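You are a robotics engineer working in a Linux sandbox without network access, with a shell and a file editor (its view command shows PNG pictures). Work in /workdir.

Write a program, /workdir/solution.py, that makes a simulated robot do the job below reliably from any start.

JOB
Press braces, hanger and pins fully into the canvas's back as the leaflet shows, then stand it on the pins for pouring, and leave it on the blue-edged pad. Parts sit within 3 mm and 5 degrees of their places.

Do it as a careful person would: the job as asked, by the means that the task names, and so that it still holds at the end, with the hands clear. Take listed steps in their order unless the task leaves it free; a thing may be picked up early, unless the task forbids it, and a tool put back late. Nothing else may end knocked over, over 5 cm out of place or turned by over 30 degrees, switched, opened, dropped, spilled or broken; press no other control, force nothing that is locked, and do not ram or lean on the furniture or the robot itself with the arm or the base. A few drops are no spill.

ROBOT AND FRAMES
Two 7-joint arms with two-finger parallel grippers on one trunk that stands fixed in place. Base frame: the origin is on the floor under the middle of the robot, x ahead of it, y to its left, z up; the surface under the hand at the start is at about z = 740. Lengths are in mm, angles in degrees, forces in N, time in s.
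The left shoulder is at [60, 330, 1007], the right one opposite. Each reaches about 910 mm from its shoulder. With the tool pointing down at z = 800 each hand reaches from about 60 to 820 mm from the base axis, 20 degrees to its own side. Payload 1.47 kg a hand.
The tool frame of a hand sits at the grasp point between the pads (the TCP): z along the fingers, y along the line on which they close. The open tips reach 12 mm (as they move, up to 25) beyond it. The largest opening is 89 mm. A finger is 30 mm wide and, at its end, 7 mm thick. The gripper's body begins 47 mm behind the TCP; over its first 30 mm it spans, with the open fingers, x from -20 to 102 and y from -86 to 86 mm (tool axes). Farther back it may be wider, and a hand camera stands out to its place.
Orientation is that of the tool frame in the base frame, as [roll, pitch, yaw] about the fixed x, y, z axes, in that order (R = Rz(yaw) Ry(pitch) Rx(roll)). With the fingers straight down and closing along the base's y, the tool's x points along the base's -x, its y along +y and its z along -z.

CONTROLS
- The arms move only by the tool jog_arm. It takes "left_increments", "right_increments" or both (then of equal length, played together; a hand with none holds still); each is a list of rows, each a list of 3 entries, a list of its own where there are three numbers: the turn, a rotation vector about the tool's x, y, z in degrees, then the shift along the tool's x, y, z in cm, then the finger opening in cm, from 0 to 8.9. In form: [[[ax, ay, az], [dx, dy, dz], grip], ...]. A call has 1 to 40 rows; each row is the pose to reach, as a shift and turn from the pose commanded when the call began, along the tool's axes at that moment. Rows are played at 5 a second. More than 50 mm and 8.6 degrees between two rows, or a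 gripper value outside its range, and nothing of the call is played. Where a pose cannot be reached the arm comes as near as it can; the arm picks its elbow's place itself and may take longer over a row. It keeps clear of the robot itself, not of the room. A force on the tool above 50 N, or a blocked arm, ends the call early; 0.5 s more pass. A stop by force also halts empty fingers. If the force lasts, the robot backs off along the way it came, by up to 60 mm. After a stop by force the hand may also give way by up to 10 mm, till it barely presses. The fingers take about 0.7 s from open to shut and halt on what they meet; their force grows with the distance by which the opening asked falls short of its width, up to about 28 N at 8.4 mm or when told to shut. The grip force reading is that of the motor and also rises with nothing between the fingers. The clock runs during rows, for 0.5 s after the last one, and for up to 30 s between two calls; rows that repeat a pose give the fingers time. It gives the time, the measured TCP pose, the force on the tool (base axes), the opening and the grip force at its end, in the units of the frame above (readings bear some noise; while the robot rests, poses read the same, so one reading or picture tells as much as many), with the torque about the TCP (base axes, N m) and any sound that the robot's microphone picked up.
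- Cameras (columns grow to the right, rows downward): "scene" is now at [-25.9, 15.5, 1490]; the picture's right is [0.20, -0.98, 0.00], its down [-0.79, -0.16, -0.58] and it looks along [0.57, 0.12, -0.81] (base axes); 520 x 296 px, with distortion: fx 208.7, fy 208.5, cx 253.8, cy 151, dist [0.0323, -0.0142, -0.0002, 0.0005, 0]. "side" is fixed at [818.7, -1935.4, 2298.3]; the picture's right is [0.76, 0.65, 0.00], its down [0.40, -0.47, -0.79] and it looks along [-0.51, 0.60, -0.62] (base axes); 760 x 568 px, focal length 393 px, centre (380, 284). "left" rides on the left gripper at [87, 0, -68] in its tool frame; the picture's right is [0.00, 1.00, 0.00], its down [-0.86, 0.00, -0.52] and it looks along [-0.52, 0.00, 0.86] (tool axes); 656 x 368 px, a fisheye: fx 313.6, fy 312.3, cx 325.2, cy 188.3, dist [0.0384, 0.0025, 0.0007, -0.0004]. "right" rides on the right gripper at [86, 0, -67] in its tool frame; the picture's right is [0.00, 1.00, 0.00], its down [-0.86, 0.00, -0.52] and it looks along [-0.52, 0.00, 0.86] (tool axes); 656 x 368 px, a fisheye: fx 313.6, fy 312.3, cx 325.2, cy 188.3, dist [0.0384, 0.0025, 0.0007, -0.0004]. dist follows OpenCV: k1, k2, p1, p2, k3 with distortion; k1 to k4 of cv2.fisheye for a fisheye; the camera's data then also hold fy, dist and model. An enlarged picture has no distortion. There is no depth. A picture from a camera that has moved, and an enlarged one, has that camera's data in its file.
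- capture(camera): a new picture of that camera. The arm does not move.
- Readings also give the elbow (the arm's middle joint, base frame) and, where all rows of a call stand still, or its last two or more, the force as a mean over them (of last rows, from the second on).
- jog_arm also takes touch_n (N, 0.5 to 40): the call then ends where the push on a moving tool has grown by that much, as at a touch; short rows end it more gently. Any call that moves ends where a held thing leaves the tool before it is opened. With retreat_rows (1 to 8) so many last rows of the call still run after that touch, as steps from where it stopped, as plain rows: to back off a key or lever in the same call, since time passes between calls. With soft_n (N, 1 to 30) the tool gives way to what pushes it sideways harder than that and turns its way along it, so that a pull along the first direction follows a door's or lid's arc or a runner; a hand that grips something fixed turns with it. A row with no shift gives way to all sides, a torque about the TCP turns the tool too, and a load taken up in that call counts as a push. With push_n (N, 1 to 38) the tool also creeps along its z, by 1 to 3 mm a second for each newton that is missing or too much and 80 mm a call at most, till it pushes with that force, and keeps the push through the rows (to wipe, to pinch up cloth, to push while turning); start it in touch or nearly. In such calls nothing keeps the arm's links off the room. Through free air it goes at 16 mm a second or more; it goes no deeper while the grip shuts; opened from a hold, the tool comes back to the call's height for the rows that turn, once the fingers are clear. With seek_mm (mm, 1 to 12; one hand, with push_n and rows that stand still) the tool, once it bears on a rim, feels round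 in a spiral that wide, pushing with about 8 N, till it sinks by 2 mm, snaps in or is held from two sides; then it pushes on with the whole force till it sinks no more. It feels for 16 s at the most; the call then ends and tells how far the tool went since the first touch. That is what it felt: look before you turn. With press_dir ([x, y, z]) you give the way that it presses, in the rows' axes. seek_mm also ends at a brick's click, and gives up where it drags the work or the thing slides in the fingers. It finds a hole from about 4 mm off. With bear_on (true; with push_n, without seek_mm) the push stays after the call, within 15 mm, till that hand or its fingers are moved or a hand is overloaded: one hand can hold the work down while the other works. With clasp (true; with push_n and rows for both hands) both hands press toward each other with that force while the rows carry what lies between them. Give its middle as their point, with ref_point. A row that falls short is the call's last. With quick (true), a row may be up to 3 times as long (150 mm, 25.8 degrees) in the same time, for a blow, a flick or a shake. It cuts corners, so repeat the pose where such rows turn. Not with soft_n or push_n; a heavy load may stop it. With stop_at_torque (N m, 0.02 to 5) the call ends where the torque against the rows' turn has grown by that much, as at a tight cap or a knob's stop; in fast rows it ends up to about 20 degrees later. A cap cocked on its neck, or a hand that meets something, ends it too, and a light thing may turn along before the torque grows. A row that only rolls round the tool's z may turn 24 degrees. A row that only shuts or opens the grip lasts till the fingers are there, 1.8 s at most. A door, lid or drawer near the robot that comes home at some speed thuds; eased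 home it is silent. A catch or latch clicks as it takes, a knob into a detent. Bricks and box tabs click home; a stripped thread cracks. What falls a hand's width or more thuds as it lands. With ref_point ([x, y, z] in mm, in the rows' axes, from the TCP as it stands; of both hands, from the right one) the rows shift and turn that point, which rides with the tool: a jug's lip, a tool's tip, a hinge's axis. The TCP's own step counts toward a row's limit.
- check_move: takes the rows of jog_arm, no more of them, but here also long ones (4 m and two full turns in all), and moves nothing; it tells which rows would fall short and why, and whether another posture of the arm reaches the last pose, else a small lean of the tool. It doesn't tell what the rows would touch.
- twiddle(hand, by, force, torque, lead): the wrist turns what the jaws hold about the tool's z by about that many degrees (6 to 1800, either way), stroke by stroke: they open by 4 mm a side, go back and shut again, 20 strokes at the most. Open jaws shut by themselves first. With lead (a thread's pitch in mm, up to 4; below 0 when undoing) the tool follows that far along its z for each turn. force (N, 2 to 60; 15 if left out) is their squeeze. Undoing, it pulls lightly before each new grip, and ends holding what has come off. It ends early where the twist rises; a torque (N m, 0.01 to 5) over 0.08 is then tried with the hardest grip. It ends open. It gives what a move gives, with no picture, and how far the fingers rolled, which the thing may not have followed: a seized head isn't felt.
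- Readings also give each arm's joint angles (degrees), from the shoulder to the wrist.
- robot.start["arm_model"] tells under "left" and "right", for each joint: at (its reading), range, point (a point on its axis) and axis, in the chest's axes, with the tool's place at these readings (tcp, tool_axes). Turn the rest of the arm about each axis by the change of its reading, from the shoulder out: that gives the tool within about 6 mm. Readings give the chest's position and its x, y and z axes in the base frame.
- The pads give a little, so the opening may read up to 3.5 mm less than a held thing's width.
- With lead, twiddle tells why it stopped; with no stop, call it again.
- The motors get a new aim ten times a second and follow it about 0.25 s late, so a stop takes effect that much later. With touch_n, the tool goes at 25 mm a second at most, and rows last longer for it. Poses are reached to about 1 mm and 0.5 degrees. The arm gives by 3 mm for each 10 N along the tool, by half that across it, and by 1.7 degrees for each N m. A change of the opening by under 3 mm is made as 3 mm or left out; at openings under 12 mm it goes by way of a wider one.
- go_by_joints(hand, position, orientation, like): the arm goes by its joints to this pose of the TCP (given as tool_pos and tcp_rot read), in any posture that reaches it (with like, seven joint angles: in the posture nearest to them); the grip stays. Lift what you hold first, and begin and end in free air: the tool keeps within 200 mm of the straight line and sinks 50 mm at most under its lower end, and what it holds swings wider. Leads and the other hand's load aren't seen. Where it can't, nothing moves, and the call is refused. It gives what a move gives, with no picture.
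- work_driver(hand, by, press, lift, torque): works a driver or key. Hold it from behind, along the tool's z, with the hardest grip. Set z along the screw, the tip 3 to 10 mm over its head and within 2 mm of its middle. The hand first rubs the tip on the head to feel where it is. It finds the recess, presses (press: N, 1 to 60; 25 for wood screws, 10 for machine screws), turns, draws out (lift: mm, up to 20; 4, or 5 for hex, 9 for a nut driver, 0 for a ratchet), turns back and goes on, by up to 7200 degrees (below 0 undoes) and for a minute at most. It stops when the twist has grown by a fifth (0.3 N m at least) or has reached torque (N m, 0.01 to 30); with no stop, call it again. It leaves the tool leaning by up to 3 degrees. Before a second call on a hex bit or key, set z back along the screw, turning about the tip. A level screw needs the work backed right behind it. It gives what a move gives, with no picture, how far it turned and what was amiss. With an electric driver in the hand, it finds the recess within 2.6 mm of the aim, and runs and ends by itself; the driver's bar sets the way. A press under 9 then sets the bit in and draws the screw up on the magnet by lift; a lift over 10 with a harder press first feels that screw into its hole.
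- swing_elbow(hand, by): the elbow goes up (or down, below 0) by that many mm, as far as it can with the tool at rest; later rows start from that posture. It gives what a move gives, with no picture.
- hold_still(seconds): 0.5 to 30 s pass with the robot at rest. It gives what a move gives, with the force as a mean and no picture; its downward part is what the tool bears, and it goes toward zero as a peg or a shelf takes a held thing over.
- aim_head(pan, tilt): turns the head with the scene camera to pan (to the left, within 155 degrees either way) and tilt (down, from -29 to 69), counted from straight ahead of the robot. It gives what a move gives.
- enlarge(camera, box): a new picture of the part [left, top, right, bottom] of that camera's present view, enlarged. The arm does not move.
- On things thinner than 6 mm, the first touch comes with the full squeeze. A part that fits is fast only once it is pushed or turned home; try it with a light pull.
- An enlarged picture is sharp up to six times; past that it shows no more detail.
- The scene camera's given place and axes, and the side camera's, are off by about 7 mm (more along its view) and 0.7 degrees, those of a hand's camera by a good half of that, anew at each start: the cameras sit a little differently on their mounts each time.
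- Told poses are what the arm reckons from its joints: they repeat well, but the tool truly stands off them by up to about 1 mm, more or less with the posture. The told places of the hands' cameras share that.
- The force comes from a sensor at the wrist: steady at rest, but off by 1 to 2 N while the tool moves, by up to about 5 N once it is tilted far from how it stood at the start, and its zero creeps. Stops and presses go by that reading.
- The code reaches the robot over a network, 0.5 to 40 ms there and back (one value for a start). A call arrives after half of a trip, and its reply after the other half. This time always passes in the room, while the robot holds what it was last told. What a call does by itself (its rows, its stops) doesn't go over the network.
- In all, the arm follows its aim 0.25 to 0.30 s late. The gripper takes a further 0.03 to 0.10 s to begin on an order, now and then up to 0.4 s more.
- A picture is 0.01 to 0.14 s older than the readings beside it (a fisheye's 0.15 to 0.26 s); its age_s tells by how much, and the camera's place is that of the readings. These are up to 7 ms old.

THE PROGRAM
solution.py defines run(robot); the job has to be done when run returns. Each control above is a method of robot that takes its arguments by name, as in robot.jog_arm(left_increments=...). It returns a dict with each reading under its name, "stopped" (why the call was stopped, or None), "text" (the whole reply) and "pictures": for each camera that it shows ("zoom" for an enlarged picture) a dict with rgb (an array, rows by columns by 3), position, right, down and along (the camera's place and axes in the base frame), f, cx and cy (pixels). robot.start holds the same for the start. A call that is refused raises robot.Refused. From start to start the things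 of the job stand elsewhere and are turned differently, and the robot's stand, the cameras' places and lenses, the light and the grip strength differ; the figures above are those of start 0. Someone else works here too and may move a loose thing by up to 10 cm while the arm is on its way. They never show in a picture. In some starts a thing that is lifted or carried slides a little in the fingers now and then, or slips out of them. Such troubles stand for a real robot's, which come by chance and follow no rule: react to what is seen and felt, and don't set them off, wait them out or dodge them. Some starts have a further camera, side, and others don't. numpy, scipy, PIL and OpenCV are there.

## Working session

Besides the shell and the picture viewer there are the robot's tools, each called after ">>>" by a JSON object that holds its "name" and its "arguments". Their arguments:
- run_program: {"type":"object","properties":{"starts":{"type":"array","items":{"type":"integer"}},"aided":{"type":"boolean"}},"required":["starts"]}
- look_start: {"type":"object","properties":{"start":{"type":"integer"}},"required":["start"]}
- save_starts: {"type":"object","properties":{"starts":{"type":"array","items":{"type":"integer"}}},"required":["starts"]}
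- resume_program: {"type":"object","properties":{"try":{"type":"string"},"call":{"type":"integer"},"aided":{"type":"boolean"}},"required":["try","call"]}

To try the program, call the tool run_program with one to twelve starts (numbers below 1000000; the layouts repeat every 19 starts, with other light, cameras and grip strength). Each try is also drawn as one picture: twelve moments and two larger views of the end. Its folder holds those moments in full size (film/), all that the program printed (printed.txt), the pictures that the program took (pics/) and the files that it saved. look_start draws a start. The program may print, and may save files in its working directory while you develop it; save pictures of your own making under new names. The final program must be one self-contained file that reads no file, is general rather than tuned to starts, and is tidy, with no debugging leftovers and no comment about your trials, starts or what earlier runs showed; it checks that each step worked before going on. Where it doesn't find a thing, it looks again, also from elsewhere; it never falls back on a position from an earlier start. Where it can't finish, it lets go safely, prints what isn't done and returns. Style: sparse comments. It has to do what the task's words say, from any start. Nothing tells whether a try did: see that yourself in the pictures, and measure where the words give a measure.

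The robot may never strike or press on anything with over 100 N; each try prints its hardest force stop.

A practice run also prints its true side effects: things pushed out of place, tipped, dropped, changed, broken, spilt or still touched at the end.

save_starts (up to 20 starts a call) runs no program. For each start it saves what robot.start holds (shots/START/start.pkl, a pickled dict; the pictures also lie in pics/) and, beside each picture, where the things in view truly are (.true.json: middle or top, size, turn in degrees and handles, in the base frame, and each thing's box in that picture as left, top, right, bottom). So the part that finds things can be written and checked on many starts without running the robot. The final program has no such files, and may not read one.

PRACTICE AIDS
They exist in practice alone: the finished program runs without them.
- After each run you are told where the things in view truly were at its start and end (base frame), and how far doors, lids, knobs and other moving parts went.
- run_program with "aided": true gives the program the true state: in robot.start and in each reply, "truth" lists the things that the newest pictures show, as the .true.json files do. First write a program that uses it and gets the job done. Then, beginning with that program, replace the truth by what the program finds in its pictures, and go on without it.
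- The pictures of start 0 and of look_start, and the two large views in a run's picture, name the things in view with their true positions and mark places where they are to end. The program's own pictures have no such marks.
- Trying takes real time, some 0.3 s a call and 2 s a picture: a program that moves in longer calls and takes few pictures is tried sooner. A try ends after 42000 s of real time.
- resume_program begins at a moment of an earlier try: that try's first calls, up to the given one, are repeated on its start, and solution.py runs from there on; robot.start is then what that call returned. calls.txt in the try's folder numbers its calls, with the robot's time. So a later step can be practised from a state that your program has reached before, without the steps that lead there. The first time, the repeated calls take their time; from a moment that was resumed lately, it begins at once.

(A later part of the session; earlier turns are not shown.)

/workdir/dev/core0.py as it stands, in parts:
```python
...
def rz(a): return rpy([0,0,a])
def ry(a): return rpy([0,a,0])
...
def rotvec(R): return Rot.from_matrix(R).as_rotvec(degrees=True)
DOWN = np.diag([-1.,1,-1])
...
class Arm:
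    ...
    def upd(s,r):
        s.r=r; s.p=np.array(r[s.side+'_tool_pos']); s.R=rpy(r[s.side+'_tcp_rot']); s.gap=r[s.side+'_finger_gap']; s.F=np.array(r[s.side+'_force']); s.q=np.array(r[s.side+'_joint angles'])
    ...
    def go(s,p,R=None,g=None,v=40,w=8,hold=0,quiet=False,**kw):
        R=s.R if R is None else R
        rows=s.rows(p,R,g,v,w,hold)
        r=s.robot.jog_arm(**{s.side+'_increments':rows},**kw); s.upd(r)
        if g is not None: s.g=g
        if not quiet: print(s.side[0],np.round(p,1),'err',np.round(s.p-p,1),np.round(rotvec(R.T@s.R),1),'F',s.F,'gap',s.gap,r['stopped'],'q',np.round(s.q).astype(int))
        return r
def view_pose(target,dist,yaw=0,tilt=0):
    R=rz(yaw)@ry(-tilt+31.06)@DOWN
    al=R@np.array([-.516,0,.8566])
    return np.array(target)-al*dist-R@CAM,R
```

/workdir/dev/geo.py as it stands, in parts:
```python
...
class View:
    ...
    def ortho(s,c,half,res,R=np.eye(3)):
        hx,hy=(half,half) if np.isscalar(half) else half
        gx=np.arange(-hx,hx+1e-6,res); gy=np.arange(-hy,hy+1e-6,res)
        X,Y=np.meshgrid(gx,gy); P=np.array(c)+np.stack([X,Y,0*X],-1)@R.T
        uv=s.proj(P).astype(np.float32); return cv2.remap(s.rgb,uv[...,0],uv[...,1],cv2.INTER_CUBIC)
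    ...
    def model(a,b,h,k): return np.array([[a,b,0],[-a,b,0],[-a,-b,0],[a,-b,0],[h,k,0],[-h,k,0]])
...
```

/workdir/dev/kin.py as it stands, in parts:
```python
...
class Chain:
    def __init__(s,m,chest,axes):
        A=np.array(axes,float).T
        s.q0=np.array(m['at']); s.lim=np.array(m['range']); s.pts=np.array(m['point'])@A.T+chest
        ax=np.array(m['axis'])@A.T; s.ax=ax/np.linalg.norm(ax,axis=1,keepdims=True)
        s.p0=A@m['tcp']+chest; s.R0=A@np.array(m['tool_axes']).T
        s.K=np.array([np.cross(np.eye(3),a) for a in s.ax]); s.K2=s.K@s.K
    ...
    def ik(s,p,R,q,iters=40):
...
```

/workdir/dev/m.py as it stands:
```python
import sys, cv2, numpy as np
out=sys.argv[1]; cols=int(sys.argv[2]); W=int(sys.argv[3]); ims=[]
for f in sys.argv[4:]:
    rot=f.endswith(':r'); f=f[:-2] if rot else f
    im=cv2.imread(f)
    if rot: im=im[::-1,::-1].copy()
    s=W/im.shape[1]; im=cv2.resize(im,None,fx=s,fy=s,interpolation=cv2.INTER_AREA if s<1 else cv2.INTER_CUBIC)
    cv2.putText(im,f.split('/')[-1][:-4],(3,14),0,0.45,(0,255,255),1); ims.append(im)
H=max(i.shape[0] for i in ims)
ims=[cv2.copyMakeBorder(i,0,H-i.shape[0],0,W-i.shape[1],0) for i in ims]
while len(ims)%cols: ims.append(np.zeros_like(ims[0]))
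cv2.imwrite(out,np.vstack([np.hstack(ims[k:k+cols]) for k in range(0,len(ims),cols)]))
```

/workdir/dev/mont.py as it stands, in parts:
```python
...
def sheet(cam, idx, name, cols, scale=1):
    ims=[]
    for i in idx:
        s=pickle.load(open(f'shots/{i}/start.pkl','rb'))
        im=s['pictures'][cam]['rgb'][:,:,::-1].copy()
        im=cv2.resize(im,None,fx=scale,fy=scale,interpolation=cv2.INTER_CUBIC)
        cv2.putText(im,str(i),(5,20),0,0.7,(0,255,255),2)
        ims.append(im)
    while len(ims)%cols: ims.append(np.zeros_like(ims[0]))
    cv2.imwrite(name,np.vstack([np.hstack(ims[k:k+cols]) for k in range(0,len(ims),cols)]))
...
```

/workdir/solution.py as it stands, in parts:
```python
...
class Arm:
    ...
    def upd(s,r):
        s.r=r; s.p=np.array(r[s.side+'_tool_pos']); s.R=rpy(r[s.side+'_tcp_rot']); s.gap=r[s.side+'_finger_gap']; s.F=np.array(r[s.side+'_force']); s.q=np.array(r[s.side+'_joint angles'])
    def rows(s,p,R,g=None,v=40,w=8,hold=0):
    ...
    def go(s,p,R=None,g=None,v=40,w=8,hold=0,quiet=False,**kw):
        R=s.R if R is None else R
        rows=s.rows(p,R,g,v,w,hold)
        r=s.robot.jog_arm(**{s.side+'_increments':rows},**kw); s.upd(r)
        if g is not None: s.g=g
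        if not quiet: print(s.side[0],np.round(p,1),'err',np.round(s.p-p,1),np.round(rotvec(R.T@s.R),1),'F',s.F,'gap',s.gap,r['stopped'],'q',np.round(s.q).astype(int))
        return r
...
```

```bash
cd /workdir; cat dev/core0.py dev/kin.py > solution.py; cat >> solution.py <<'EOF'
def solve(c,side,p,R,q0):
    sg=1 if side=='right' else -1
    az=sg*np.degrees(np.arctan2(p[1]+sg*330,p[0]-60))
    seeds=[q0]+[[az,30,0,100,a,b,d] for a,b in((0,60),(0,-40),(100,60),(-100,60)) for d in (-110,0,110)]
    n=len(seeds); q,err,pts=c.ik(np.tile(p,(n,1)),np.tile(R,(n,1,1)),seeds)
    u=(q-c.lim.mean(1))/(np.ptp(c.lim,axis=1)/2)
    cost=err+(u**6).sum(1)*3+2*u[:,2]**2+np.maximum(0,1100-pts[:,3,2])/100
    return q[np.argmin(cost)]
def run(robot):
    L=Arm(robot,'left'); R=Arm(robot,'right'); s=robot.start
    for A in (L,R): A.c=Chain(s['arm_model'][A.side],np.array(s['chest position']),s['chest axes'])
    def gj(A,p,Q):
        p=np.array(p,float); q=solve(A.c,A.side,p,Q,A.q); t=A.r['clock']
        try: r=robot.go_by_joints(hand=A.side,position=list(p),orientation=list(Rot.from_matrix(Q).as_euler('xyz',degrees=True)),like=list(q))
        except robot.Refused as e: print('refused',e); return
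        A.upd(r); print('gj',A.side,np.round(q),np.round(A.q),np.round(A.p-p,1),np.round(rotvec(Q.T@A.R),1),r['clock']-t,r['stopped']); return r
    robot.enlarge(camera='side',box=[400,130,660,400])
    r=gj(L,[500,100,900],rz(180)@DOWN); print(r['text'][-400:])
    p,Q=view_pose([520,100,980],330,90,75)
    Q=Q@rz(0); gj(R,p,Q)
    R.go(p,Q,hold=2); robot.enlarge(camera='right', box=[165,10,485,330])
    L.go(L.p,g=23,hold=5); robot.enlarge(camera='right', box=[165,10,485,330]); robot.enlarge(camera='right', box=[275,60,395,180])
    L.go([500,100,900],rz(90)@DOWN,hold=2); robot.enlarge(camera='right', box=[165,10,485,330])
    gj(L,[500,300,1000],rz(180)@DOWN)
    Q=rz(45)@ry(-60)@rz(180)@DOWN
    gj(R,[600,200,900],Q); R.go([600,200,830],Q); R.go([500,100,830],Q); R.go([400,0,830],Q);R.go([400,0,900],Q)
    robot.enlarge(camera='side',box=[400,130,660,400])
    gj(R,[500,-300,900],rz(180)@DOWN)
    R.go([500,-300,850],rz(90)@DOWN);R.go([500,-300,850],rz(45)@DOWN); R.go([500,-300,850],rz(25)@DOWN)
    p,Q=view_pose([0,0,900],450,180,80); gj(R,p,Q); robot.capture(camera='right')
EOF
```

```text
(no output)
```

>>> {"name": "run_program", "arguments": {"starts": [1]}}

```text
start 1: the program ran to its end; ended at 38 s after 23 calls; force stops 0; side effects: none; picture: runs/005_start1/film.png
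truly, at the start (base frame, mm): blue-edged pad top [505.0, 120.0, 740.0], turned -90.0 degrees; pouring canvas middle [490.0, 149.0, 749.0], turned 69.0 degrees; long brace middle [554.0, 501.0, 765.0], turned -19.0 degrees; short brace middle [536.0, 448.0, 765.0], turned -109.0 degrees; sawtooth hanger middle [444.0, -145.0, 746.0], turned -94.0 degrees; red push pin middle [328.0, -235.0, 750.0], turned -178.0 degrees; red push pin middle [375.0, -187.0, 750.0], turned -22.0 degrees; red push pin middle [712.0, -161.0, 750.0], turned -145.0 degrees; red push pin middle [511.0, -283.0, 750.0], turned -94.0 degrees; pin block middle [606.0, -149.0, 750.0], turned -97.0 degrees; brace rest middle [545.0, 475.0, 750.0], turned -109.0 degrees; leaflet middle [821.0, 145.0, 873.0], turned -90.0 degrees
truly, at the end (base frame, mm): blue-edged pad top [505.0, 120.0, 740.0], turned -90.0 degrees; pouring canvas middle [490.0, 149.0, 749.0], turned 69.0 degrees; long brace middle [554.0, 501.0, 765.0], turned -19.0 degrees; short brace middle [536.0, 448.0, 765.0], turned -109.0 degrees; sawtooth hanger middle [444.0, -145.0, 746.0], turned -94.0 degrees; red push pin middle [328.0, -235.0, 750.0], turned -178.0 degrees; red push pin middle [375.0, -187.0, 750.0], turned -22.0 degrees; red push pin middle [712.0, -161.0, 750.0], turned -145.0 degrees; red push pin middle [511.0, -283.0, 750.0], turned -94.0 degrees; brace rest middle [545.0, 475.0, 750.0], turned -109.0 degrees; leaflet middle [821.0, 145.0, 873.0], turned -90.0 degrees; pin block middle [606.0, -149.0, 750.0], turned -97.0 degrees
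gj left [ 29.   9.  -1. 117.   0.  54.  27.] [ 29.   9.  -1. 117.   0.  54.  28.] [ 0.5 -0.3  0. ] [ 0.1  0.1 -0. ] 4.3 None
-216.5, 979.9]
right_tcp_rot: [179.9, 0.1, -180.0]
right_force: [0.0, -0.5, -0.1]
right_torque: [0.08, -0.01, 0.0]
right_finger_gap: 88.9
right_gripper_force: 0.0
right_joint angles: [-28.5, 24.6, 49.5, 91.7, -19.3, 72.6, -155.7]
right_elbow: [214.1, -368.1, 1258.8]
chest position: [0.1, 0.1, 1007.0]
chest axes: [[1.0, 0.0, -0.0001], [0.0, 1.0, 0.0], [0.0001, 0.0, 1.0]]
head pan, tilt: [9.5, 55.5]
gj right [  8.  -2.   0. 112.  47.  70.  82.] [ -7.  -2.  15. 112.  47.  71.  82.] [-0.3 -0.4 -0.2] [ 0.   0.1 -0.1] 9.7 None
r [ 520.  -109.6 1076.8] err [0.1 0.2 0.1] [-0.1 -0.4 -0.1] F [ 0.1 -0.1 -0.1] gap 88.9 None q [ -7  -2  15 112  48  71  81]
l [500.5  99.7 900. ] err [-0.5  0.3  0.1] [-0.   0.1  0.1] F [ 0.3 -0.1  0.1] gap 22.9 None q [ 29   9  -1 117   0  53  27]
l [500 100 900] err [-0.2 -0.3 -0.1] [-0.3  0.  -0.1] F [ 0.  -0.2 -0.2] gap 22.9 None q [ 22   9   6 117  -1  54 -62]
gj left [  4.  -7.   0. 119.   0.  68.   4.] [ 10.  -7.  -6. 119.  -1.  68.   4.] [0.5 0.2 0.6] [-0.1  0.  -0.1] 2.0 None
gj right [ 44.  43.   1. 100.  -1. -23.   1.] [ 45.  43.  -2. 100.  -4. -24.   4.] [-0.4  0.9 -1. ] [ 0.1  0.2 -0.1] 10.399999999999999 None
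r [600 200 830] err [ 0.4 -1.3  0.5] [ 0.  -0.2  0.1] F [0.2 0.3 0.4] gap 88.9 None q [ 44  52   1  97  -2 -29   0]
r [500 100 830] err [-0.2 -0.1  0.5] [-0.1 -0.1  0.1] F [0.4 0.  0.2] gap 88.9 None q [ 43  37   1 131  -1 -48   0]
r [400   0 830] err [ 0.  -0.1 -0.3] [ 0.  -0.1  0.1] F [0.5 0.1 0.5] gap 88.9 None q [ 42  29   1 158  -2 -67  -1]
r [400   0 900] err [-0.5  0.1  0.6] [-0.2  0.1 -0.2] F [0.1 0.1 0.5] gap 88.9 None q [ 42  10   1 163  -1 -53   0]
gj right [  4.  -1.  -0. 129.  -0.  51.   4.] [ 14.  -1. -10. 129.  -0.  52.   4.] [ 0.1 -0.5  0.7] [ 0.  -0.1  0.2] 2.900000000000002 None
r [ 500 -300  850] err [-0.2  0.  -0.8] [-0.  -0.2 -0.1] F [ 0.2 -0.2  0.2] gap 88.9 None q [ 15   5 -11 133   2  43  93]
r [ 500 -300  850] err [0.5 0.9 0.7] [0.3 0.1 0.1] F [0.  0.  0.1] gap 88.9 None q [ 16   4 -12 133   1  43 138]
r [ 500 -300  850] err [-0.7 -0.5 -0.5] [ 0.1 -0.  -0.1] F [0.1 0.3 0.3] gap 88.9 None q [ 17   4 -13 133   1  43 158]
gj right [ 30.  23.   5.  88.  26. 110.  35.] [ 29.  23.   6.  88.  25. 110.  36.] [-0.4  0.3 -0.2] [-0.1 -0.1 -0. ] 3.1000000000000014 None
```

```bash
cd /workdir; ls runs/005_start1/pics/*.png | tr '\n' ' '; cat > dev/t2.py <<'EOF'
from geo import *
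fs=sorted(glob.glob('runs/005_start1/pics/*zoom.png'))
def grid(f,R):
    v=View(f); im=v.ortho([500,100,900],(130,150),0.5,R)
    return im
ims=[]
for k,f in enumerate([fs[1],fs[2],fs[4]]):
    v=View(f); 
    R=np.array([[1,0,0],[0,0,-1],[0,1,0]],float).T
    im=v.ortho([500,100,1000],(125,140),0.5,R)[:,:,::-1].copy()
    im=(255*(im/255.)**0.6).astype(np.uint8)
    for a in range(-120,121,20):
        cv2.line(im,(int((a+125)*2),0),(int((a+125)*2),560),(0,255,0) if a==0 else (255,200,0),1); cv2.putText(im,str(a),(int((a+125)*2),10),0,0.35,(0,0,255))
    for z in range(-220,41,20):
        y=int((z+240)*2); cv2.line(im,(0,y),(500,y),(0,255,0) if z==0 else (255,200,0),1); cv2.putText(im,str(z),(0,y),0,0.35,(0,0,255))
    ims.append(im)
top=np.hstack(ims)
b=[cv2.resize(cv2.imread(f),(501,501)) for f in (fs[0],fs[5],sorted(glob.glob('runs/005_start1/pics/*right.png'))[-1])]
cv2.imwrite('dev/a.png',np.vstack([top,(255*(np.hstack(b)/255.)**0.6).astype(np.uint8)]))
EOF
python3 dev/t2.py
```

```text
runs/005_start1/pics/000_left.png runs/005_start1/pics/000_right.png runs/005_start1/pics/000_scene.png runs/005_start1/pics/000_side.png runs/005_start1/pics/001_zoom.png runs/005_start1/pics/006_zoom.png runs/005_start1/pics/008_zoom.png runs/005_start1/pics/009_zoom.png runs/005_start1/pics/012_zoom.png runs/005_start1/pics/020_zoom.png runs/005_start1/pics/028_right.png 
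```

View /workdir/dev/a.png

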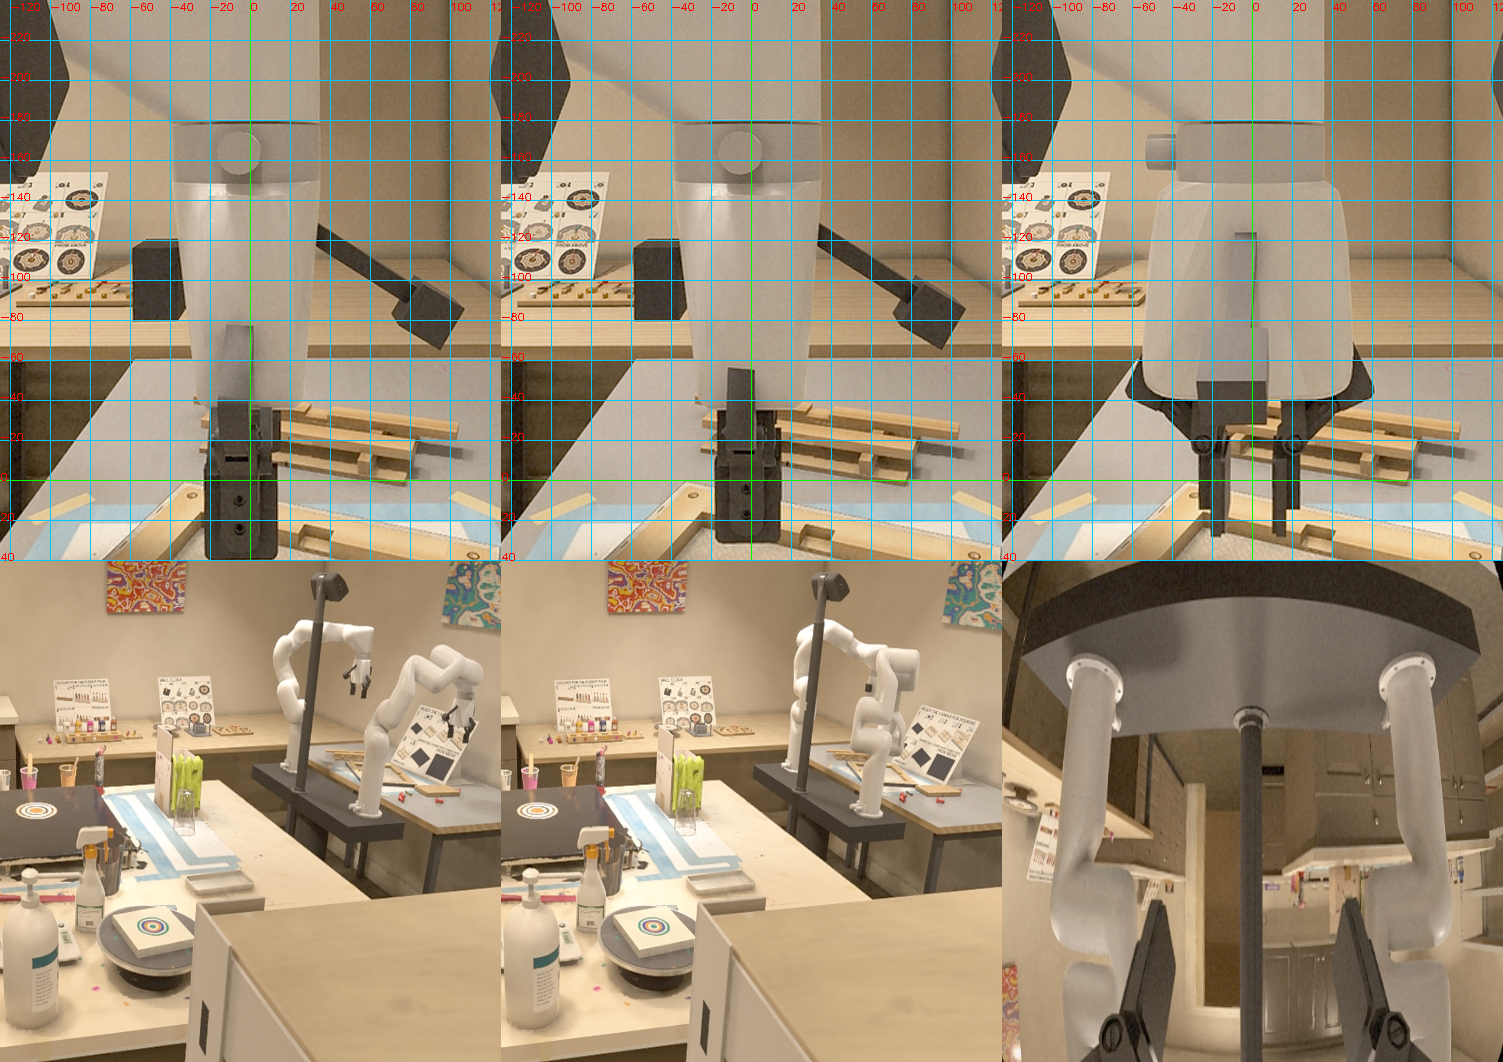

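```bash
cd /workdir
mkdir -p src; cat > src/a_base.py <<'EOF'
"""Fit braces, hanger and pins to a pouring canvas and stand it on its pins on the pad."""
from collections import namedtuple

import cv2
import numpy as np
from scipy.optimize import least_squares
from scipy.spatial.transform import Rotation

TABLE = 740.0
PAD = np.array([240.0, 195.0])
PAD_BORDER = 36.0

# The canvas's frame: origin in the middle of its back, x along it, y toward the hanger, z out of the back.
CANVAS = np.array([177.8, 139.7])
THICK = 18.0
BAR = 38.0
BACK = TABLE + THICK
PIN_HOLES = np.array([[158.8, 120.6, 0], [-158.8, 120.6, 0], [-158.8, -120.6, 0], [158.8, -120.6, 0]])
HANGER_HOLES = np.array([[19.0, 125.9, 0], [-19.0, 125.9, 0]])

X, Y, Z = np.eye(3)


class Trouble(Exception):
    """A step did not work out."""


def turn(axis, degrees):
    return Rotation.from_rotvec(np.asarray(axis, float) * degrees, degrees=True).as_matrix()


def turned(vector):
    return Rotation.from_rotvec(vector, degrees=True).as_matrix()


def turn_vector(R):
    return Rotation.from_matrix(R).as_rotvec(degrees=True)


def norm(v):
    return float(np.linalg.norm(v))


def unit(v):
    return np.asarray(v, float) / norm(v)


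def heading(degrees):
    return turn(Z, degrees)[:, 0]


def bearing(v):
    return float(np.degrees(np.arctan2(v[1], v[0])))


def wrap(degrees, period=360.0):
    return (degrees + period / 2) % period - period / 2


class Pose:
    def __init__(self, p=(0, 0, 0), R=np.eye(3)):
        self.p, self.R = np.array(p, float), np.array(R, float)

    def __matmul__(self, other):
        return Pose(self.p + self.R @ other.p, self.R @ other.R)

    def __call__(self, points):
        return np.asarray(points, float) @ self.R.T + self.p

    def inv(self):
        return Pose(-self.R.T @ self.p, self.R.T)

    def moved(self, shift):
        return Pose(self.p + shift, self.R)

    def swung(self, R, about):
        return Pose(about + R @ (self.p - about), R @ self.R)

    def toward(self, other, share):
        return Pose(self.p + share * (other.p - self.p), self.R @ turned(share * turn_vector(self.R.T @ other.R)))

    def apart(self, other):
        return norm(other.p - self.p), norm(turn_vector(self.R.T @ other.R))

    @property
    def yaw(self):
        return bearing(self.R[:, 0])

    def __repr__(self):  #DBG
        return '<%s %s>' % (np.round(self.p, 1), np.round(Rotation.from_matrix(self.R).as_euler('xyz', degrees=True), 1))  #DBG


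def flat(x, y, z, yaw):
    return Pose((x, y, z), turn(Z, yaw))


def tool_axes(azimuth, lean=0.0):
    """Fingers down with the camera toward the azimuth; a lean swings the fingers toward the camera's side."""
    return turn(Z, azimuth) @ turn(Y, -lean) @ np.diag([1.0, -1.0, -1.0])


Box = namedtuple('Box', 'pose half')


def box_distance(box, points):
    d = np.abs((points - box.pose.p) @ box.pose.R) - box.half
    return np.linalg.norm(np.maximum(d, 0), axis=-1) + np.minimum(d.max(-1), 0)


EOF
cat > src/b_picture.py <<'EOF'
class Picture:
    """An enlarged picture, which is free of distortion, with its camera's pose."""

    def __init__(self, data, correction=Pose()):
        u, _, vt = np.linalg.svd(np.array([data['right'], data['down'], data['along']], float).T)
        self.told = Pose(data['position'], u @ vt)
        self.camera = self.told @ correction
        self.f, self.centre = data['f'], np.array([data['cx'], data['cy']]) - 0.5
        self.rgb = np.asarray(data['rgb'], np.float32)
        self.hidden = np.zeros(self.rgb.shape[:2], np.uint8)

    def project(self, points):
        q = (np.asarray(points, float) - self.camera.p) @ self.camera.R
        return q[..., :2] / np.maximum(q[..., 2:], 1.0) * self.f + self.centre

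    def rays(self, uv):
        xy = (np.asarray(uv, float) - self.centre) / self.f
        return np.concatenate([xy, np.ones(xy.shape[:-1] + (1,))], -1) @ self.camera.R.T

    def on_level(self, uv, z):
        d = self.rays(uv)
        return self.camera.p + d * (z - self.camera.p[2]) / d[..., 2:]

    def hide(self, points):
        uv = np.clip(self.project(points), -5000, 5000).astype(np.int32)
        cv2.fillConvexPoly(self.hidden, cv2.convexHull(uv), 1)

    def shows(self, uv):
        h, w = self.hidden.shape
        u, v = np.round(np.clip(uv[..., 0], -1, w)).astype(int), np.round(np.clip(uv[..., 1], -1, h)).astype(int)
        inside = (u > 0) & (v > 0) & (u < w - 1) & (v < h - 1)
        return inside & (self.hidden[np.clip(v, 0, h - 1), np.clip(u, 0, w - 1)] == 0)

    def sample(self, uv, image=None):
        uv = uv.astype(np.float32)
        return cv2.remap(self.rgb if image is None else image, uv[..., 0], uv[..., 1], cv2.INTER_LINEAR,
                         borderMode=cv2.BORDER_REPLICATE)

    def plan_view(self, grid):
        """The colours at a grid's points, and where the picture shows them."""
        uv = self.project(grid.points)
        step = grid.step * self.f / norm(grid.pose.p - self.camera.p)
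        image = cv2.GaussianBlur(self.rgb, (0, 0), 0.4 * step) if step > 1.5 else self.rgb
        return self.sample(uv, image), self.shows(uv)


class Grid:
    """Points on a plane; columns run along the pose's x, rows along its y."""

    def __init__(self, pose, half, step):
        self.pose, self.step = pose, step
        self.count = np.ceil(np.broadcast_to(half, 2) / step).astype(int)
        self.x, self.y = np.meshgrid(*(np.arange(-n, n + 1) * step for n in self.count))
        self.points = pose(np.stack([self.x, self.y, 0 * self.x], -1))

    def at(self, column, row):
        return self.pose(np.append((np.array([column, row]) - self.count) * self.step, 0))


EOF
cat > src/c_arm.py <<'EOF'
class Chain:
    """An arm's kinematics, for many postures at once."""

    def __init__(self, model, chest):
        self.rest, self.range = np.array(model['at']), np.array(model['range'])
        self.points = chest(model['point'])
        self.axes = np.array([unit(chest.R @ a) for a in model['axis']])
        self.tool = chest @ Pose(model['tcp'], np.array(model['tool_axes']).T)
        self.cross = np.array([np.cross(np.eye(3), a) for a in self.axes])

    def forward(self, q):
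        a = np.radians(q - self.rest)[..., None, None]
        R, t = np.tile(np.eye(3), (len(q), 1, 1)), np.zeros((len(q), 3))
        points, axes = np.empty((2, len(q), 7, 3))
        for j, K in enumerate(self.cross):
            points[:, j], axes[:, j] = R @ self.points[j] + t, R @ self.axes[j]
            R = R @ (np.eye(3) + np.sin(a[:, j]) * K + (1 - np.cos(a[:, j])) * (K @ K))
            t = points[:, j] - R @ self.points[j]
        return R @ self.tool.p + t, R @ self.tool.R, points, axes

    def use(self, q):
        return (q - self.range.mean(1)) / (np.ptp(self.range, axis=1) / 2)

    def solve(self, p, R, q, rounds):
        for k in range(rounds + 1):
            p_now, R_now, points, axes = self.forward(q)
            miss = np.hstack([(p - p_now) / 300, Rotation.from_matrix(R @ R_now.transpose(0, 2, 1)).as_rotvec()])
            if k == rounds:
                return q, 300 * np.linalg.norm(miss, axis=1)
            Jt = np.concatenate([np.cross(axes, p_now[:, None] - points) / 300, axes], 2)
            J, u = Jt.transpose(0, 2, 1), self.use(q)
            ease = -(np.array([0, 0, 0.25, 0, 0.08, 0, 0]) * u + 0.3 * u ** 7)[..., None] * (k < rounds - 5)
            step = (ease + Jt @ np.linalg.solve(J @ Jt + 1e-3 * np.eye(6), miss[..., None] - J @ ease))[..., 0]
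            step *= np.minimum(1, 0.4 / (np.abs(step).max(1, keepdims=True) + 1e-9))
            q = np.clip(q + np.degrees(step), self.range[:, 0] + 8, self.range[:, 1] - 8)

    def strain(self, q):
        u = self.use(q)
        return 3 * (u ** 8).sum(1) + 2 * u[:, 2] ** 2 + 0.5 * u[:, 4] ** 2 + (np.maximum(0, 56 - q[:, 3]) / 12) ** 2


OPEN = 89.0
MOUNT = Pose((86.5, 0, -67.5), np.array([[0, 1, 0], [-0.8566, 0, -0.516], [-0.516, 0, 0.8566]]).T)


def tip(gap):
    """How far the fingertips reach beyond the TCP."""
    return float(np.sqrt(54.7 ** 2 - (gap / 2 - 9.5) ** 2)) - 30.0


def finger_balls(gap):
    g, t = gap / 2, tip(gap)
    balls = [(x, g + 3.5, t - z, 3.5) for x in (-11.5, -4, 4, 11.5) for z in (3.5, 10)]
    balls += [(x, g + 6.3, t - z, 6.3) for x in (-9, 0, 9) for z in (19, 30, 42)]
    return np.array([(x, s * y, z, r) for x, y, z, r in balls for s in (1, -1)])


def body_balls(gap):
    balls = [(0, gap / 2 + 14, tip(gap) - 50, 14), (0, 49 + 0.3 * gap, -48 - 0.2 * gap, 12), (0, 27, -64, 26),
             (0, 20, -95, 33), (0, 14, -130, 38), (-46, 10, -92, 16), (-46, 10, -110, 16), (90, 5, -83, 19),
             (55, 0, -110, 8), (0, 10, -165, 42), (0, 0, -205, 45)]
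    return np.array([(x, s * y, z, r) for x, y, z, r in balls for s in (1, -1)])


def placed(balls, p, R):
    return p[:, None] + balls[:, :3] @ R.transpose(0, 2, 1)


def clearance(points, radii, boxes):
    least = (points[..., 2] - TABLE - radii).min(-1)
    for box in boxes:
        least = np.minimum(least, (box_distance(box, points) - radii).min(-1))
    return least


def finger_room(poses, gap, boxes):
    """How far the fingers stay from the boxes at each pose."""
    balls = finger_balls(gap)
    points = placed(balls, np.array([t.p for t in poses]), np.array([t.R for t in poses]))
    return np.min([np.full(len(poses), 99.0)] + [(box_distance(b, points) - balls[:, 3]).min(1) for b in boxes], 0)


class Hand:
    SAFE = TABLE + 130

    def __init__(self, robot, side, things, readings):
        self.robot, self.side, self.things, self.readings = robot, side, things, readings
        self.sign = 1 if side == 'left' else -1
        start = robot.start
        self.chain = Chain(start['arm_model'][side], Pose(start['chest position'], np.array(start['chest axes']).T))
        self.shoulder = self.chain.points[0]
        self.lens = start['pictures'][side]
        self.correction = Pose()
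        self.opening = min(self.gap, OPEN)
        self.settled = True

    def read(self, name):
        return np.array(self.readings[self.side + '_' + name], float)

    @property
    def pose(self):
        return Pose(self.read('tool_pos'), Rotation.from_euler('xyz', self.read('tcp_rot'), degrees=True).as_matrix())

    @property
    def joints(self):
        return self.read('joint angles')

    @property
    def gap(self):
        return float(self.read('finger_gap'))

    @property
    def force(self):
        return self.read('force')

    @property
    def mount(self):
        return MOUNT @ self.correction

    def call(self, name, **arguments):
        reply = getattr(self.robot, name)(**arguments)
        self.readings.update(reply)
        self.settled = name == 'hold_still'
        return reply

    def wait(self, seconds=0.5):
        return self.call('hold_still', seconds=seconds)

    def rows(self, poses, gaps, **options):
        here = self.pose.inv()
        steps = [here @ pose for pose in poses]
        rows = [[turn_vector(s.R).tolist(), (s.p / 10).tolist(), float(np.clip(g, 0, OPEN)) / 10]
                for s, g in zip(steps, gaps)]
        self.opening = gaps[-1]
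        return self.call('jog_arm', **{self.side + '_increments': rows}, **options)

    def move(self, *poses, gap=None, speed=200.0, spin=35.0, **options):
        """Along straight lines through the poses; speeds per second. Tells why it was stopped, if it was."""
        path, last = [], self.pose
        for pose in poses:
            length, angle = last.apart(pose)
            n = max(1, int(np.ceil(5 * max(length / speed, angle / spin))))
            path += [last.toward(pose, (k + 1) / n) for k in range(n)]
            last = pose
        gap = self.opening if gap is None else gap
        calls = -(-len(path) // 40)
        size = -(-len(path) // calls)
        for k in range(0, len(path), size):
            part = path[k:k + size]
            stopped = self.rows(part, [gap] * len(part), **options)['stopped']
            if stopped:
                return stopped
        return None

    def go(self, *poses, **options):
        """A move through free air that has to arrive."""
        stopped = self.move(*poses, **options)
        if not stopped and self.pose.apart(poses[-1])[0] > 2.5:
            stopped = self.move(poses[-1], **options)
        length, angle = self.pose.apart(poses[-1])
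        if stopped or length > 5 or angle > 3:
            raise Trouble('the %s hand did not get to its place (%s)' % (self.side, stopped or 'out of reach'))

    def shift(self, by, **options):
        return self.move(self.pose.moved(by), **options)

    def grip(self, gap, slowly=False):
        n = int(np.clip(abs(gap - self.gap) / 3, 1, 25)) if slowly else 1
        gaps = list(np.linspace(self.gap, gap, n + 1)[1:]) + [gap] * 2
        self.rows([self.pose] * len(gaps), gaps)
        return self.gap

    def room(self, q, gap, boxes, fingers=False):
        """The least distance of hand and forearm from the table and the boxes, for each posture."""
        p, R, joints, _ = self.chain.forward(q)
        balls = np.vstack([body_balls(gap), finger_balls(gap)]) if fingers else body_balls(gap)
        forearm = np.stack([joints[:, 4] + s * (joints[:, 3] - joints[:, 4]) for s in (0, 0.25, 0.5, 1)], 1)
        return clearance(np.hstack([placed(balls, p, R), forearm]), np.append(balls[:, 3], [55] * 4), boxes)

    def plan(self, ways, costs=None, gap=None, skip=(), fingers=False):
        """The best of several ways, each a list of poses to pass: (its number, the posture to begin it in)."""
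        costs = np.zeros(len(ways)) if costs is None else np.array(costs, float)
        gap = self.opening if gap is None else gap
        boxes = [box for name, box in self.things.items() if name not in skip]
        seeds = []
        for way in ways:
            out = -self.sign * bearing(way[0].p - self.shoulder)
            seeds += [self.joints] + [(out, 30, 0, 100, a, b, c) for a, b in ((0, 50), (0, -40), (90, 60), (-90, 60))
                                      for c in (-100, 100)]
        each = len(seeds) // len(ways)
        which, q = np.repeat(np.arange(len(ways)), each), np.array(seeds, float)
        worst, first = np.zeros(len(q)), q
        for k in range(len(ways[0])):
            p, R = np.array([w[k].p for w in ways])[which], np.array([w[k].R for w in ways])[which]
            before = q
            q, miss = self.chain.solve(p, R, q, 16 if k else 30)
            room = self.room(q, gap, boxes, fingers)
            worst = np.maximum(worst, self.chain.strain(q) + np.maximum(0, 20 - room) / 6)
            good = (miss < 2) & (room > 2) & (q[:, 3] > 36)
            if k:
                good &= np.abs(q - before).max(1) < 30 + 1.5 * max(w[k - 1].apart(w[k])[1] for w in ways)
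            if not good.any():
                return None
            which, q, worst, first = which[good], q[good], worst[good], (first if k else q)[good]
        best = np.argmin(worst + costs[which] + np.abs(first - self.joints).max(1) / 200)
        return int(which[best]), first[best]

    def by_joints(self, q):
        """Along a straight line of the joints, in short legs so that the tool keeps to the foreseen path."""
        start = self.joints
        legs = int(np.ceil(np.max(np.abs(q - start) / (45, 45, 60, 60, 70, 60, 150))))
        for k in range(1, legs + 1):
            like = start + (q - start) * k / legs
            p, R = (a[0] for a in self.chain.forward(like[None])[:2])
            try:
                reply = self.call('go_by_joints', hand=self.side, position=p.tolist(), like=like.tolist(),
                                  orientation=Rotation.from_matrix(R).as_euler('xyz', degrees=True).tolist())
            except self.robot.Refused:
                self.go(Pose(p, R))
                continue
            if reply['stopped']:
                raise Trouble('the %s arm was stopped on its way' % self.side)

    def joint_line_free(self, *postures):
        boxes = list(self.things.values())
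        for a, b in zip(postures, postures[1:]):
            room = self.room(np.linspace(a, b, 25), self.opening, boxes, fingers=True)
            if room.min() < min(45, room[0] - 3, room[-1] - 3):
                return False
        return True

    def raised(self, q, height):
        p, R = self.chain.forward(q[None])[:2]
        for back in (0, 30, 60, 100):
            aim = p + Z * max(0, height - p[0, 2]) - back * heading(bearing(p[0] - self.shoulder))
            high, miss = self.chain.solve(aim, R, q[None], 16)
            if miss[0] < 2:
                return high[0], Pose(aim[0], R[0])
        return q, Pose(p[0], R[0])

    def rise(self, height=None):
        height = height or self.SAFE
        if self.pose.p[2] < height - 5:
            self.move(self.raised(self.joints, height)[1])

    def travel(self, pose, q):
        """To a pose in free air, in the planned posture."""
        if np.abs(q - self.joints).max() < 25 and self.joint_line_free(self.joints, q):
            return self.go(pose)
        self.rise()
        above = self.raised(q, self.SAFE)[0]
        routes = [[above]]
        for height in (self.SAFE + 70, self.SAFE + 170):
            routes.append([self.raised(self.joints, height)[0], self.raised(q, height)[0]])
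        routes.append([np.array([(self.joints[0] + q[0]) / 2, -15, 0, 130, 0, 50, q[6]]), above])
        for posture in next((r for r in routes if self.joint_line_free(self.joints, *r)), routes[-1]):
            self.by_joints(posture)
        self.go(pose)

    def begin(self, ways, costs=None, **options):
        """Plans, and travels to the first pose of the best way; tells that way's number."""
        found = self.plan(ways, costs, **options)
        if found is None:
            raise Trouble('the %s hand cannot reach there' % self.side)
        self.travel(ways[found[0]][0], found[1])
        return found[0]

    def park(self):
        rest = Pose(self.shoulder + (240, self.sign * 170, 0), tool_axes(self.sign * 35))
        if self.pose.apart(rest)[0] > 20:
            self.begin([[rest]])

    def viewpoint(self, target, distance, azimuth, slant=0.0, off=0.0):
        """The tool pose whose camera sees the target from a distance, slanting toward the azimuth from straight down.

        off turns the camera further, so that the target lies that far from the picture's middle, away from the fingers.
        """
        R = tool_axes(azimuth, 31.06 + slant - off)
        sight = turn(Z, azimuth) @ turn(Y, -slant) @ -Z
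        return Pose(target - distance * sight - R @ self.mount.p, R)

    def visit(self, target, distance, slants=(0, 15, 30, 45), off=10.0):
        """Brings the camera over the target, as nearly straight above it as can be."""
        out = bearing(target - self.shoulder)
        options = [(a, s) for a in (0, -30, 30, -60, 60, -100, 100) for s in slants]
        self.begin([[self.viewpoint(target, distance, out + a, s, off)] for a, s in options],
                   [abs(a) / 100 + abs(s - slants[0]) / 5 for a, s in options], fingers=True)

    def look(self, points, margin=0.0):
        """An enlarged picture of the points and a margin round them, with the fingers marked as hidden."""
        if not self.settled:
            self.wait()
        q = (self.pose @ self.mount).inv()(np.atleast_2d(points))
        r = np.hypot(q[:, 0], q[:, 1]) + 1e-9
        angle = np.arctan2(r, q[:, 2])
        lens = self.lens
        uv = q[:, :2] * (lens['f'] * angle * (1 + lens['dist'][0] * angle ** 2) / r)[:, None] + (lens['cx'], lens['cy'])
        spare = lens['f'] * margin / np.linalg.norm(q, axis=1).min()
        size = np.array(lens['rgb'].shape[1::-1])
        low, high = np.clip(uv.min(0) - spare, (60, 0), size - 60), np.clip(uv.max(0) + spare, 60, size - (60, 0))
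        half = np.minimum(np.maximum((high - low) / 2, 52), size / 2)
        middle = np.clip((low + high) / 2, half, size - half)
        box = np.round(np.concatenate([middle - half, middle + half])).astype(int).tolist()
        picture = Picture(self.robot.enlarge(camera=self.side, box=box)['pictures']['zoom'], self.correction)
        self.hide_fingers(picture)
        return picture

    def hide_fingers(self, picture):
        g, t = self.gap / 2, tip(self.gap)
        e = 1.5 if norm(self.correction.p) else 7.0
        for s in (1, -1):
            for ys, zs in (((g - e, g + 7 + e), (t + e, t - 15)), ((g - e, g + 13 + e), (t - 12 + e, t - 45)),
                           ((min(g, 8) - e, g + 45), (t - 38 + e, -75))):
                picture.hide(self.pose([(x, s * y, z) for x in (-16 - e, 16 + e) for y in ys for z in zs]))


EOF
cat > dev/build.py <<'EOF'
"""build.py [experiment file] -> solution.py ; 'final' strips #DBG lines"""
import sys, glob, re
arg=sys.argv[1] if len(sys.argv)>1 else None
src=''.join(open(f).read() for f in sorted(glob.glob('/workdir/src/*.py')))
if arg=='final':
    src=''.join(l for l in src.splitlines(True) if not l.rstrip().endswith('#DBG'))
    src=re.sub(r'\n{4,}','\n\n\n',src).rstrip()+'\n'
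else:
    src+=open('/workdir/dev/trace.py').read()
    if arg: src+=open(arg).read()
    src+='\n_run=run\ndef run(robot):\n    _run(Traced(robot))\n'
open('/workdir/solution.py','w').write(src); open('/workdir/dev/sol.py','w').write(src)
compile(src,'solution.py','exec')
EOF
cat > dev/trace.py <<'EOF'

import time as _time, pickle as _pickle
np.set_printoptions(suppress=True, linewidth=200, precision=2)
_LOG=[]
def dbg(*a):
    s=' '.join(('%.2f'%x if isinstance(x,(float,np.floating)) else str(x)) for x in a)
    with open('log.txt','a') as f: f.write(s+'\n')
class Traced:
    def __init__(s,r): s.r=r; s.start=r.start; s.Refused=r.Refused; s.n=0; s.truth=r.start.get('truth')
    def __getattr__(s,name):
        def f(**k):
            try: r=getattr(s.r,name)(**k)
            except s.Refused as e:
                dbg('   REFUSED',name,str(e)[:200]); raise
            s.n+=1
            if r.get('truth'): s.truth=r['truth']
            if name in('jog_arm','go_by_joints'):
                side=k.get('hand') or ('left' if 'left_increments' in k else 'right')
                o={a:b for a,b in k.items() if a not in('left_increments','right_increments','hand','position','orientation','like')}
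                extra=[l for l in r['text'].split('\n') if not l.startswith(('left_','right_','clock','chest','head pan','left joints','right joints'))]
                dbg('  #%d %.0fs %s %s'%(s.n,r['clock'],name[:3],side[0]),r[side+'_tool_pos'],r[side+'_tcp_rot'],'F',r[side+'_force'],'g',r[side+'_finger_gap'],'q',np.round(r[side+'_joint angles']).astype(int).tolist(),o or '',r['stopped'] or '',' | '.join(extra)[:300])
            elif name in('enlarge','capture'):
                dbg('  #%d pic'%s.n,k)
                for p in r['pictures'].values(): cv2.imwrite('p%04d.jpg'%s.n,np.asarray(p['rgb'])[:,:,::-1],[1,93]) if False else None
            return r
        return f
def true(robot,name):
    return [t for t in robot.truth if t['name']==name]
EOF
cat > dev/exp_survey.py <<'EOF'
def run(robot):
    readings=dict(robot.start); things={}
    L=Hand(robot,'left',things,readings); R=Hand(robot,'right',things,readings)
    pad=np.array(true(robot,'blue-edged pad')[0]['top']); c=np.array(true(robot,'pouring canvas')[0]['centre'])+9*Z
    things['leaflet']=Box(flat(pad[0]+300,pad[1],870,0),np.array([100,350,135.]))
    L.park(); R.park(); L.wait()
    robot.enlarge(camera='scene',box=[130,50,390,198])
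    L.visit(c,380); L.look(c+[[230,0,0],[-230,0,0],[0,230,0],[0,-230,0]]); L.look(pad+[[230,-300,0],[230,300,0],[330,300,200],[330,-300,200]])
    t=pad+[0,340,30]; L.visit(t,380); L.look(t+[[230,0,0],[-230,0,0],[0,150,0],[0,-150,0]])
    L.park()
    t=pad+[0,-340,10]; R.visit(t,380); R.look(t+[[250,0,0],[-250,0,0],[0,200,0],[0,-200,0]])
    R.look(t+[-120,0,0],170); R.look(t+[120,0,0],170)
    h=np.array(true(robot,'sawtooth hanger')[0]['centre']); R.visit(h,200); R.look(h,45)
    h=np.array(true(robot,'red push pin')[0]['centre']); R.visit(h,200); R.look(h,45)
EOF
python3 dev/build.py dev/exp_survey.py
```

```text
(no output)
```

>>> {"name": "run_program", "arguments": {"starts": [10], "aided": true}}

```text
start 10: the program ran to its end; ended at 40 s after 37 calls; force stops 0; side effects: none; picture: runs/006_start10/film.png
truly, at the start (base frame, mm): blue-edged pad top [705.0, -30.0, 740.0], turned -90.0 degrees; pouring canvas middle [692.0, 13.0, 749.0], turned -93.0 degrees; long brace middle [643.0, 341.0, 765.0], turned -8.0 degrees; short brace middle [635.0, 286.0, 765.0], turned -98.0 degrees; sawtooth hanger middle [559.0, -430.0, 746.0], turned -57.0 degrees; red push pin middle [821.0, -363.0, 750.0], turned -32.0 degrees; red push pin middle [655.0, -488.0, 750.0], turned -24.0 degrees; red push pin middle [779.0, -418.0, 750.0], turned -5.0 degrees; red push pin middle [549.0, -325.0, 750.0], turned -151.0 degrees; pin block middle [692.0, -334.0, 750.0], turned -99.0 degrees; brace rest middle [639.0, 313.0, 750.0], turned -98.0 degrees
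truly, at the end (base frame, mm): blue-edged pad top [705.0, -30.0, 740.0], turned -90.0 degrees; pouring canvas middle [692.0, 13.0, 749.0], turned -93.0 degrees; long brace middle [643.0, 341.0, 765.0], turned -8.0 degrees; short brace middle [635.0, 286.0, 765.0], turned -98.0 degrees; sawtooth hanger middle [559.0, -430.0, 746.0], turned -57.0 degrees; red push pin middle [821.0, -363.0, 750.0], turned -32.0 degrees; red push pin middle [655.0, -488.0, 750.0], turned -24.0 degrees; red push pin middle [779.0, -418.0, 750.0], turned -5.0 degrees; red push pin middle [549.0, -325.0, 750.0], turned -151.0 degrees; pin block middle [692.0, -334.0, 750.0], turned -99.0 degrees
```

```bash
cd /workdir; ls runs/006_start10; grep -v pic runs/006_start10/log.txt | cut -c1-150 | head -30; python3 dev/m.py dev/a.png 5 330 runs/006_start10/pics/*zoom.png
```

```text
calls.txt
film
film.png
log.txt
pics
printed.txt
solution.py
  #1 2s go_ l [430.0, 346.5, 1029.3] [180.0, -0.2, -72.7] F [0.2, 0.1, -0.3] g 88.80 q [-4, -21, 1, 128, 1, 73, -76]   
  #2 4s go_ l [299.4, 499.8, 1007.3] [179.9, 0.2, 35.2] F [0.1, 0.0, 0.0] g 88.80 q [-39, -36, 3, 142, 2, 74, -2]   
  #3 5s jog l [300.3, 500.1, 1007.3] [-179.7, -0.1, 35.0] F [0.0, 0.1, 0.0] g 88.80 q [-39, -37, 3, 143, 2, 74, -2]   
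  #4 7s go_ r [485.1, -386.0, 1029.1] [173.3, -3.2, 127.8] F [-0.3, -0.1, 0.0] g 88.80 q [66, -32, -63, 119, -23, 74, -116]   
  #5 8s go_ r [419.6, -439.1, 1056.8] [174.7, -7.8, 75.6] F [0.2, 0.2, -0.1] g 88.80 q [30, -34, -40, 126, -15, 74, -78]   
  #6 10s go_ r [358.4, -471.6, 1049.8] [179.7, -6.8, 21.5] F [0.2, -0.1, 0.3] g 88.80 q [-5, -35, -18, 135, -6, 74, -40]   
  #7 11s go_ r [299.8, -500.4, 1006.6] [-180.0, 0.1, -35.3] F [0.0, 0.0, 0.0] g 88.80 q [-39, -36, 3, 143, 2, 74, -2]   
  #8 12s jog r [300.1, -499.4, 1007.7] [180.0, 0.1, -34.6] F [-0.1, 0.1, 0.1] g 88.80 q [-39, -37, 3, 142, 2, 74, -2]   
  #11 15s go_ l [533.2, 367.0, 1054.4] [-179.1, -10.3, 3.6] F [-0.1, -0.4, -0.6] g 88.80 q [-8, -9, 4, 115, 0, 64, -1]   
  #12 17s go_ l [640.5, 38.7, 1043.7] [179.9, -20.8, -26.4] F [-0.3, -0.7, -1.6] g 88.80 q [22, 18, 6, 88, -2, 53, 2]   
  #13 18s jog l [642.1, 38.2, 1043.1] [-179.9, -21.5, -26.9] F [-0.6, -0.5, -1.5] g 88.80 q [22, 18, 6, 89, -2, 52, 1]   
  #17 21s jog l [648.8, 310.8, 1057.3] [179.7, -20.7, -1.8] F [-0.1, -0.7, -1.1] g 88.80 q [7, 6, -5, 102, 1, 51, -1]   
  #20 24s go_ l [299.8, 500.7, 1006.7] [-179.9, -0.3, 35.1] F [0.0, -0.1, 0.0] g 88.80 q [-35, -37, 0, 143, 0, 74, 0]   
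  #21 25s jog l [299.7, 499.9, 1006.9] [179.8, 0.1, 35.0] F [0.0, -0.1, 0.0] g 88.80 q [-35, -37, 0, 142, 0, 74, 0]   
  #22 27s go_ r [648.8, -367.2, 1036.8] [-179.9, -20.9, -3.9] F [0.0, -0.2, 0.0] g 88.80 q [-7, 6, 3, 105, 0, 48, 1]   
  #23 29s jog r [648.6, -366.1, 1035.2] [-180.0, -21.4, -3.3] F [0.1, -0.1, 0.0] g 88.80 q [-7, 6, 3, 106, 0, 47, 0]   
  #28 32s go_ r [503.3, -418.9, 869.4] [-180.0, -21.0, -11.2] F [-0.2, -0.2, -0.2] g 88.80 q [-10, -5, -1, 148, 0, 15, 0]   
  #29 32s jog r [504.2, -418.6, 852.3] [180.0, -21.0, -11.6] F [0.0, 0.0, 0.0] g 88.80 q [-10, -2, -1, 149, -1, 12, 1]   
  #32 34s jog r [503.2, -418.7, 869.7] [180.0, -21.0, -11.6] F [0.0, -0.1, -0.4] g 88.80 q [-10, -5, -1, 149, -1, 15, 1]   
  #33 36s go_ r [646.4, -401.5, 886.5] [179.5, -21.2, -6.8] F [0.1, -0.2, -0.2] g 88.80 q [-8, 16, 1, 118, -1, 24, 1]   
  #34 38s go_ r [764.2, -360.6, 869.6] [-179.9, -20.9, -2.8] F [-0.3, -0.2, 0.1] g 88.80 q [-4, 38, 2, 87, -2, 34, 2]   
  #35 38s jog r [765.1, -360.8, 858.0] [-179.9, -21.2, -2.3] F [0.3, 0.1, 0.5] g 88.80 q [-4, 39, 2, 88, -2, 32, 1]   
```

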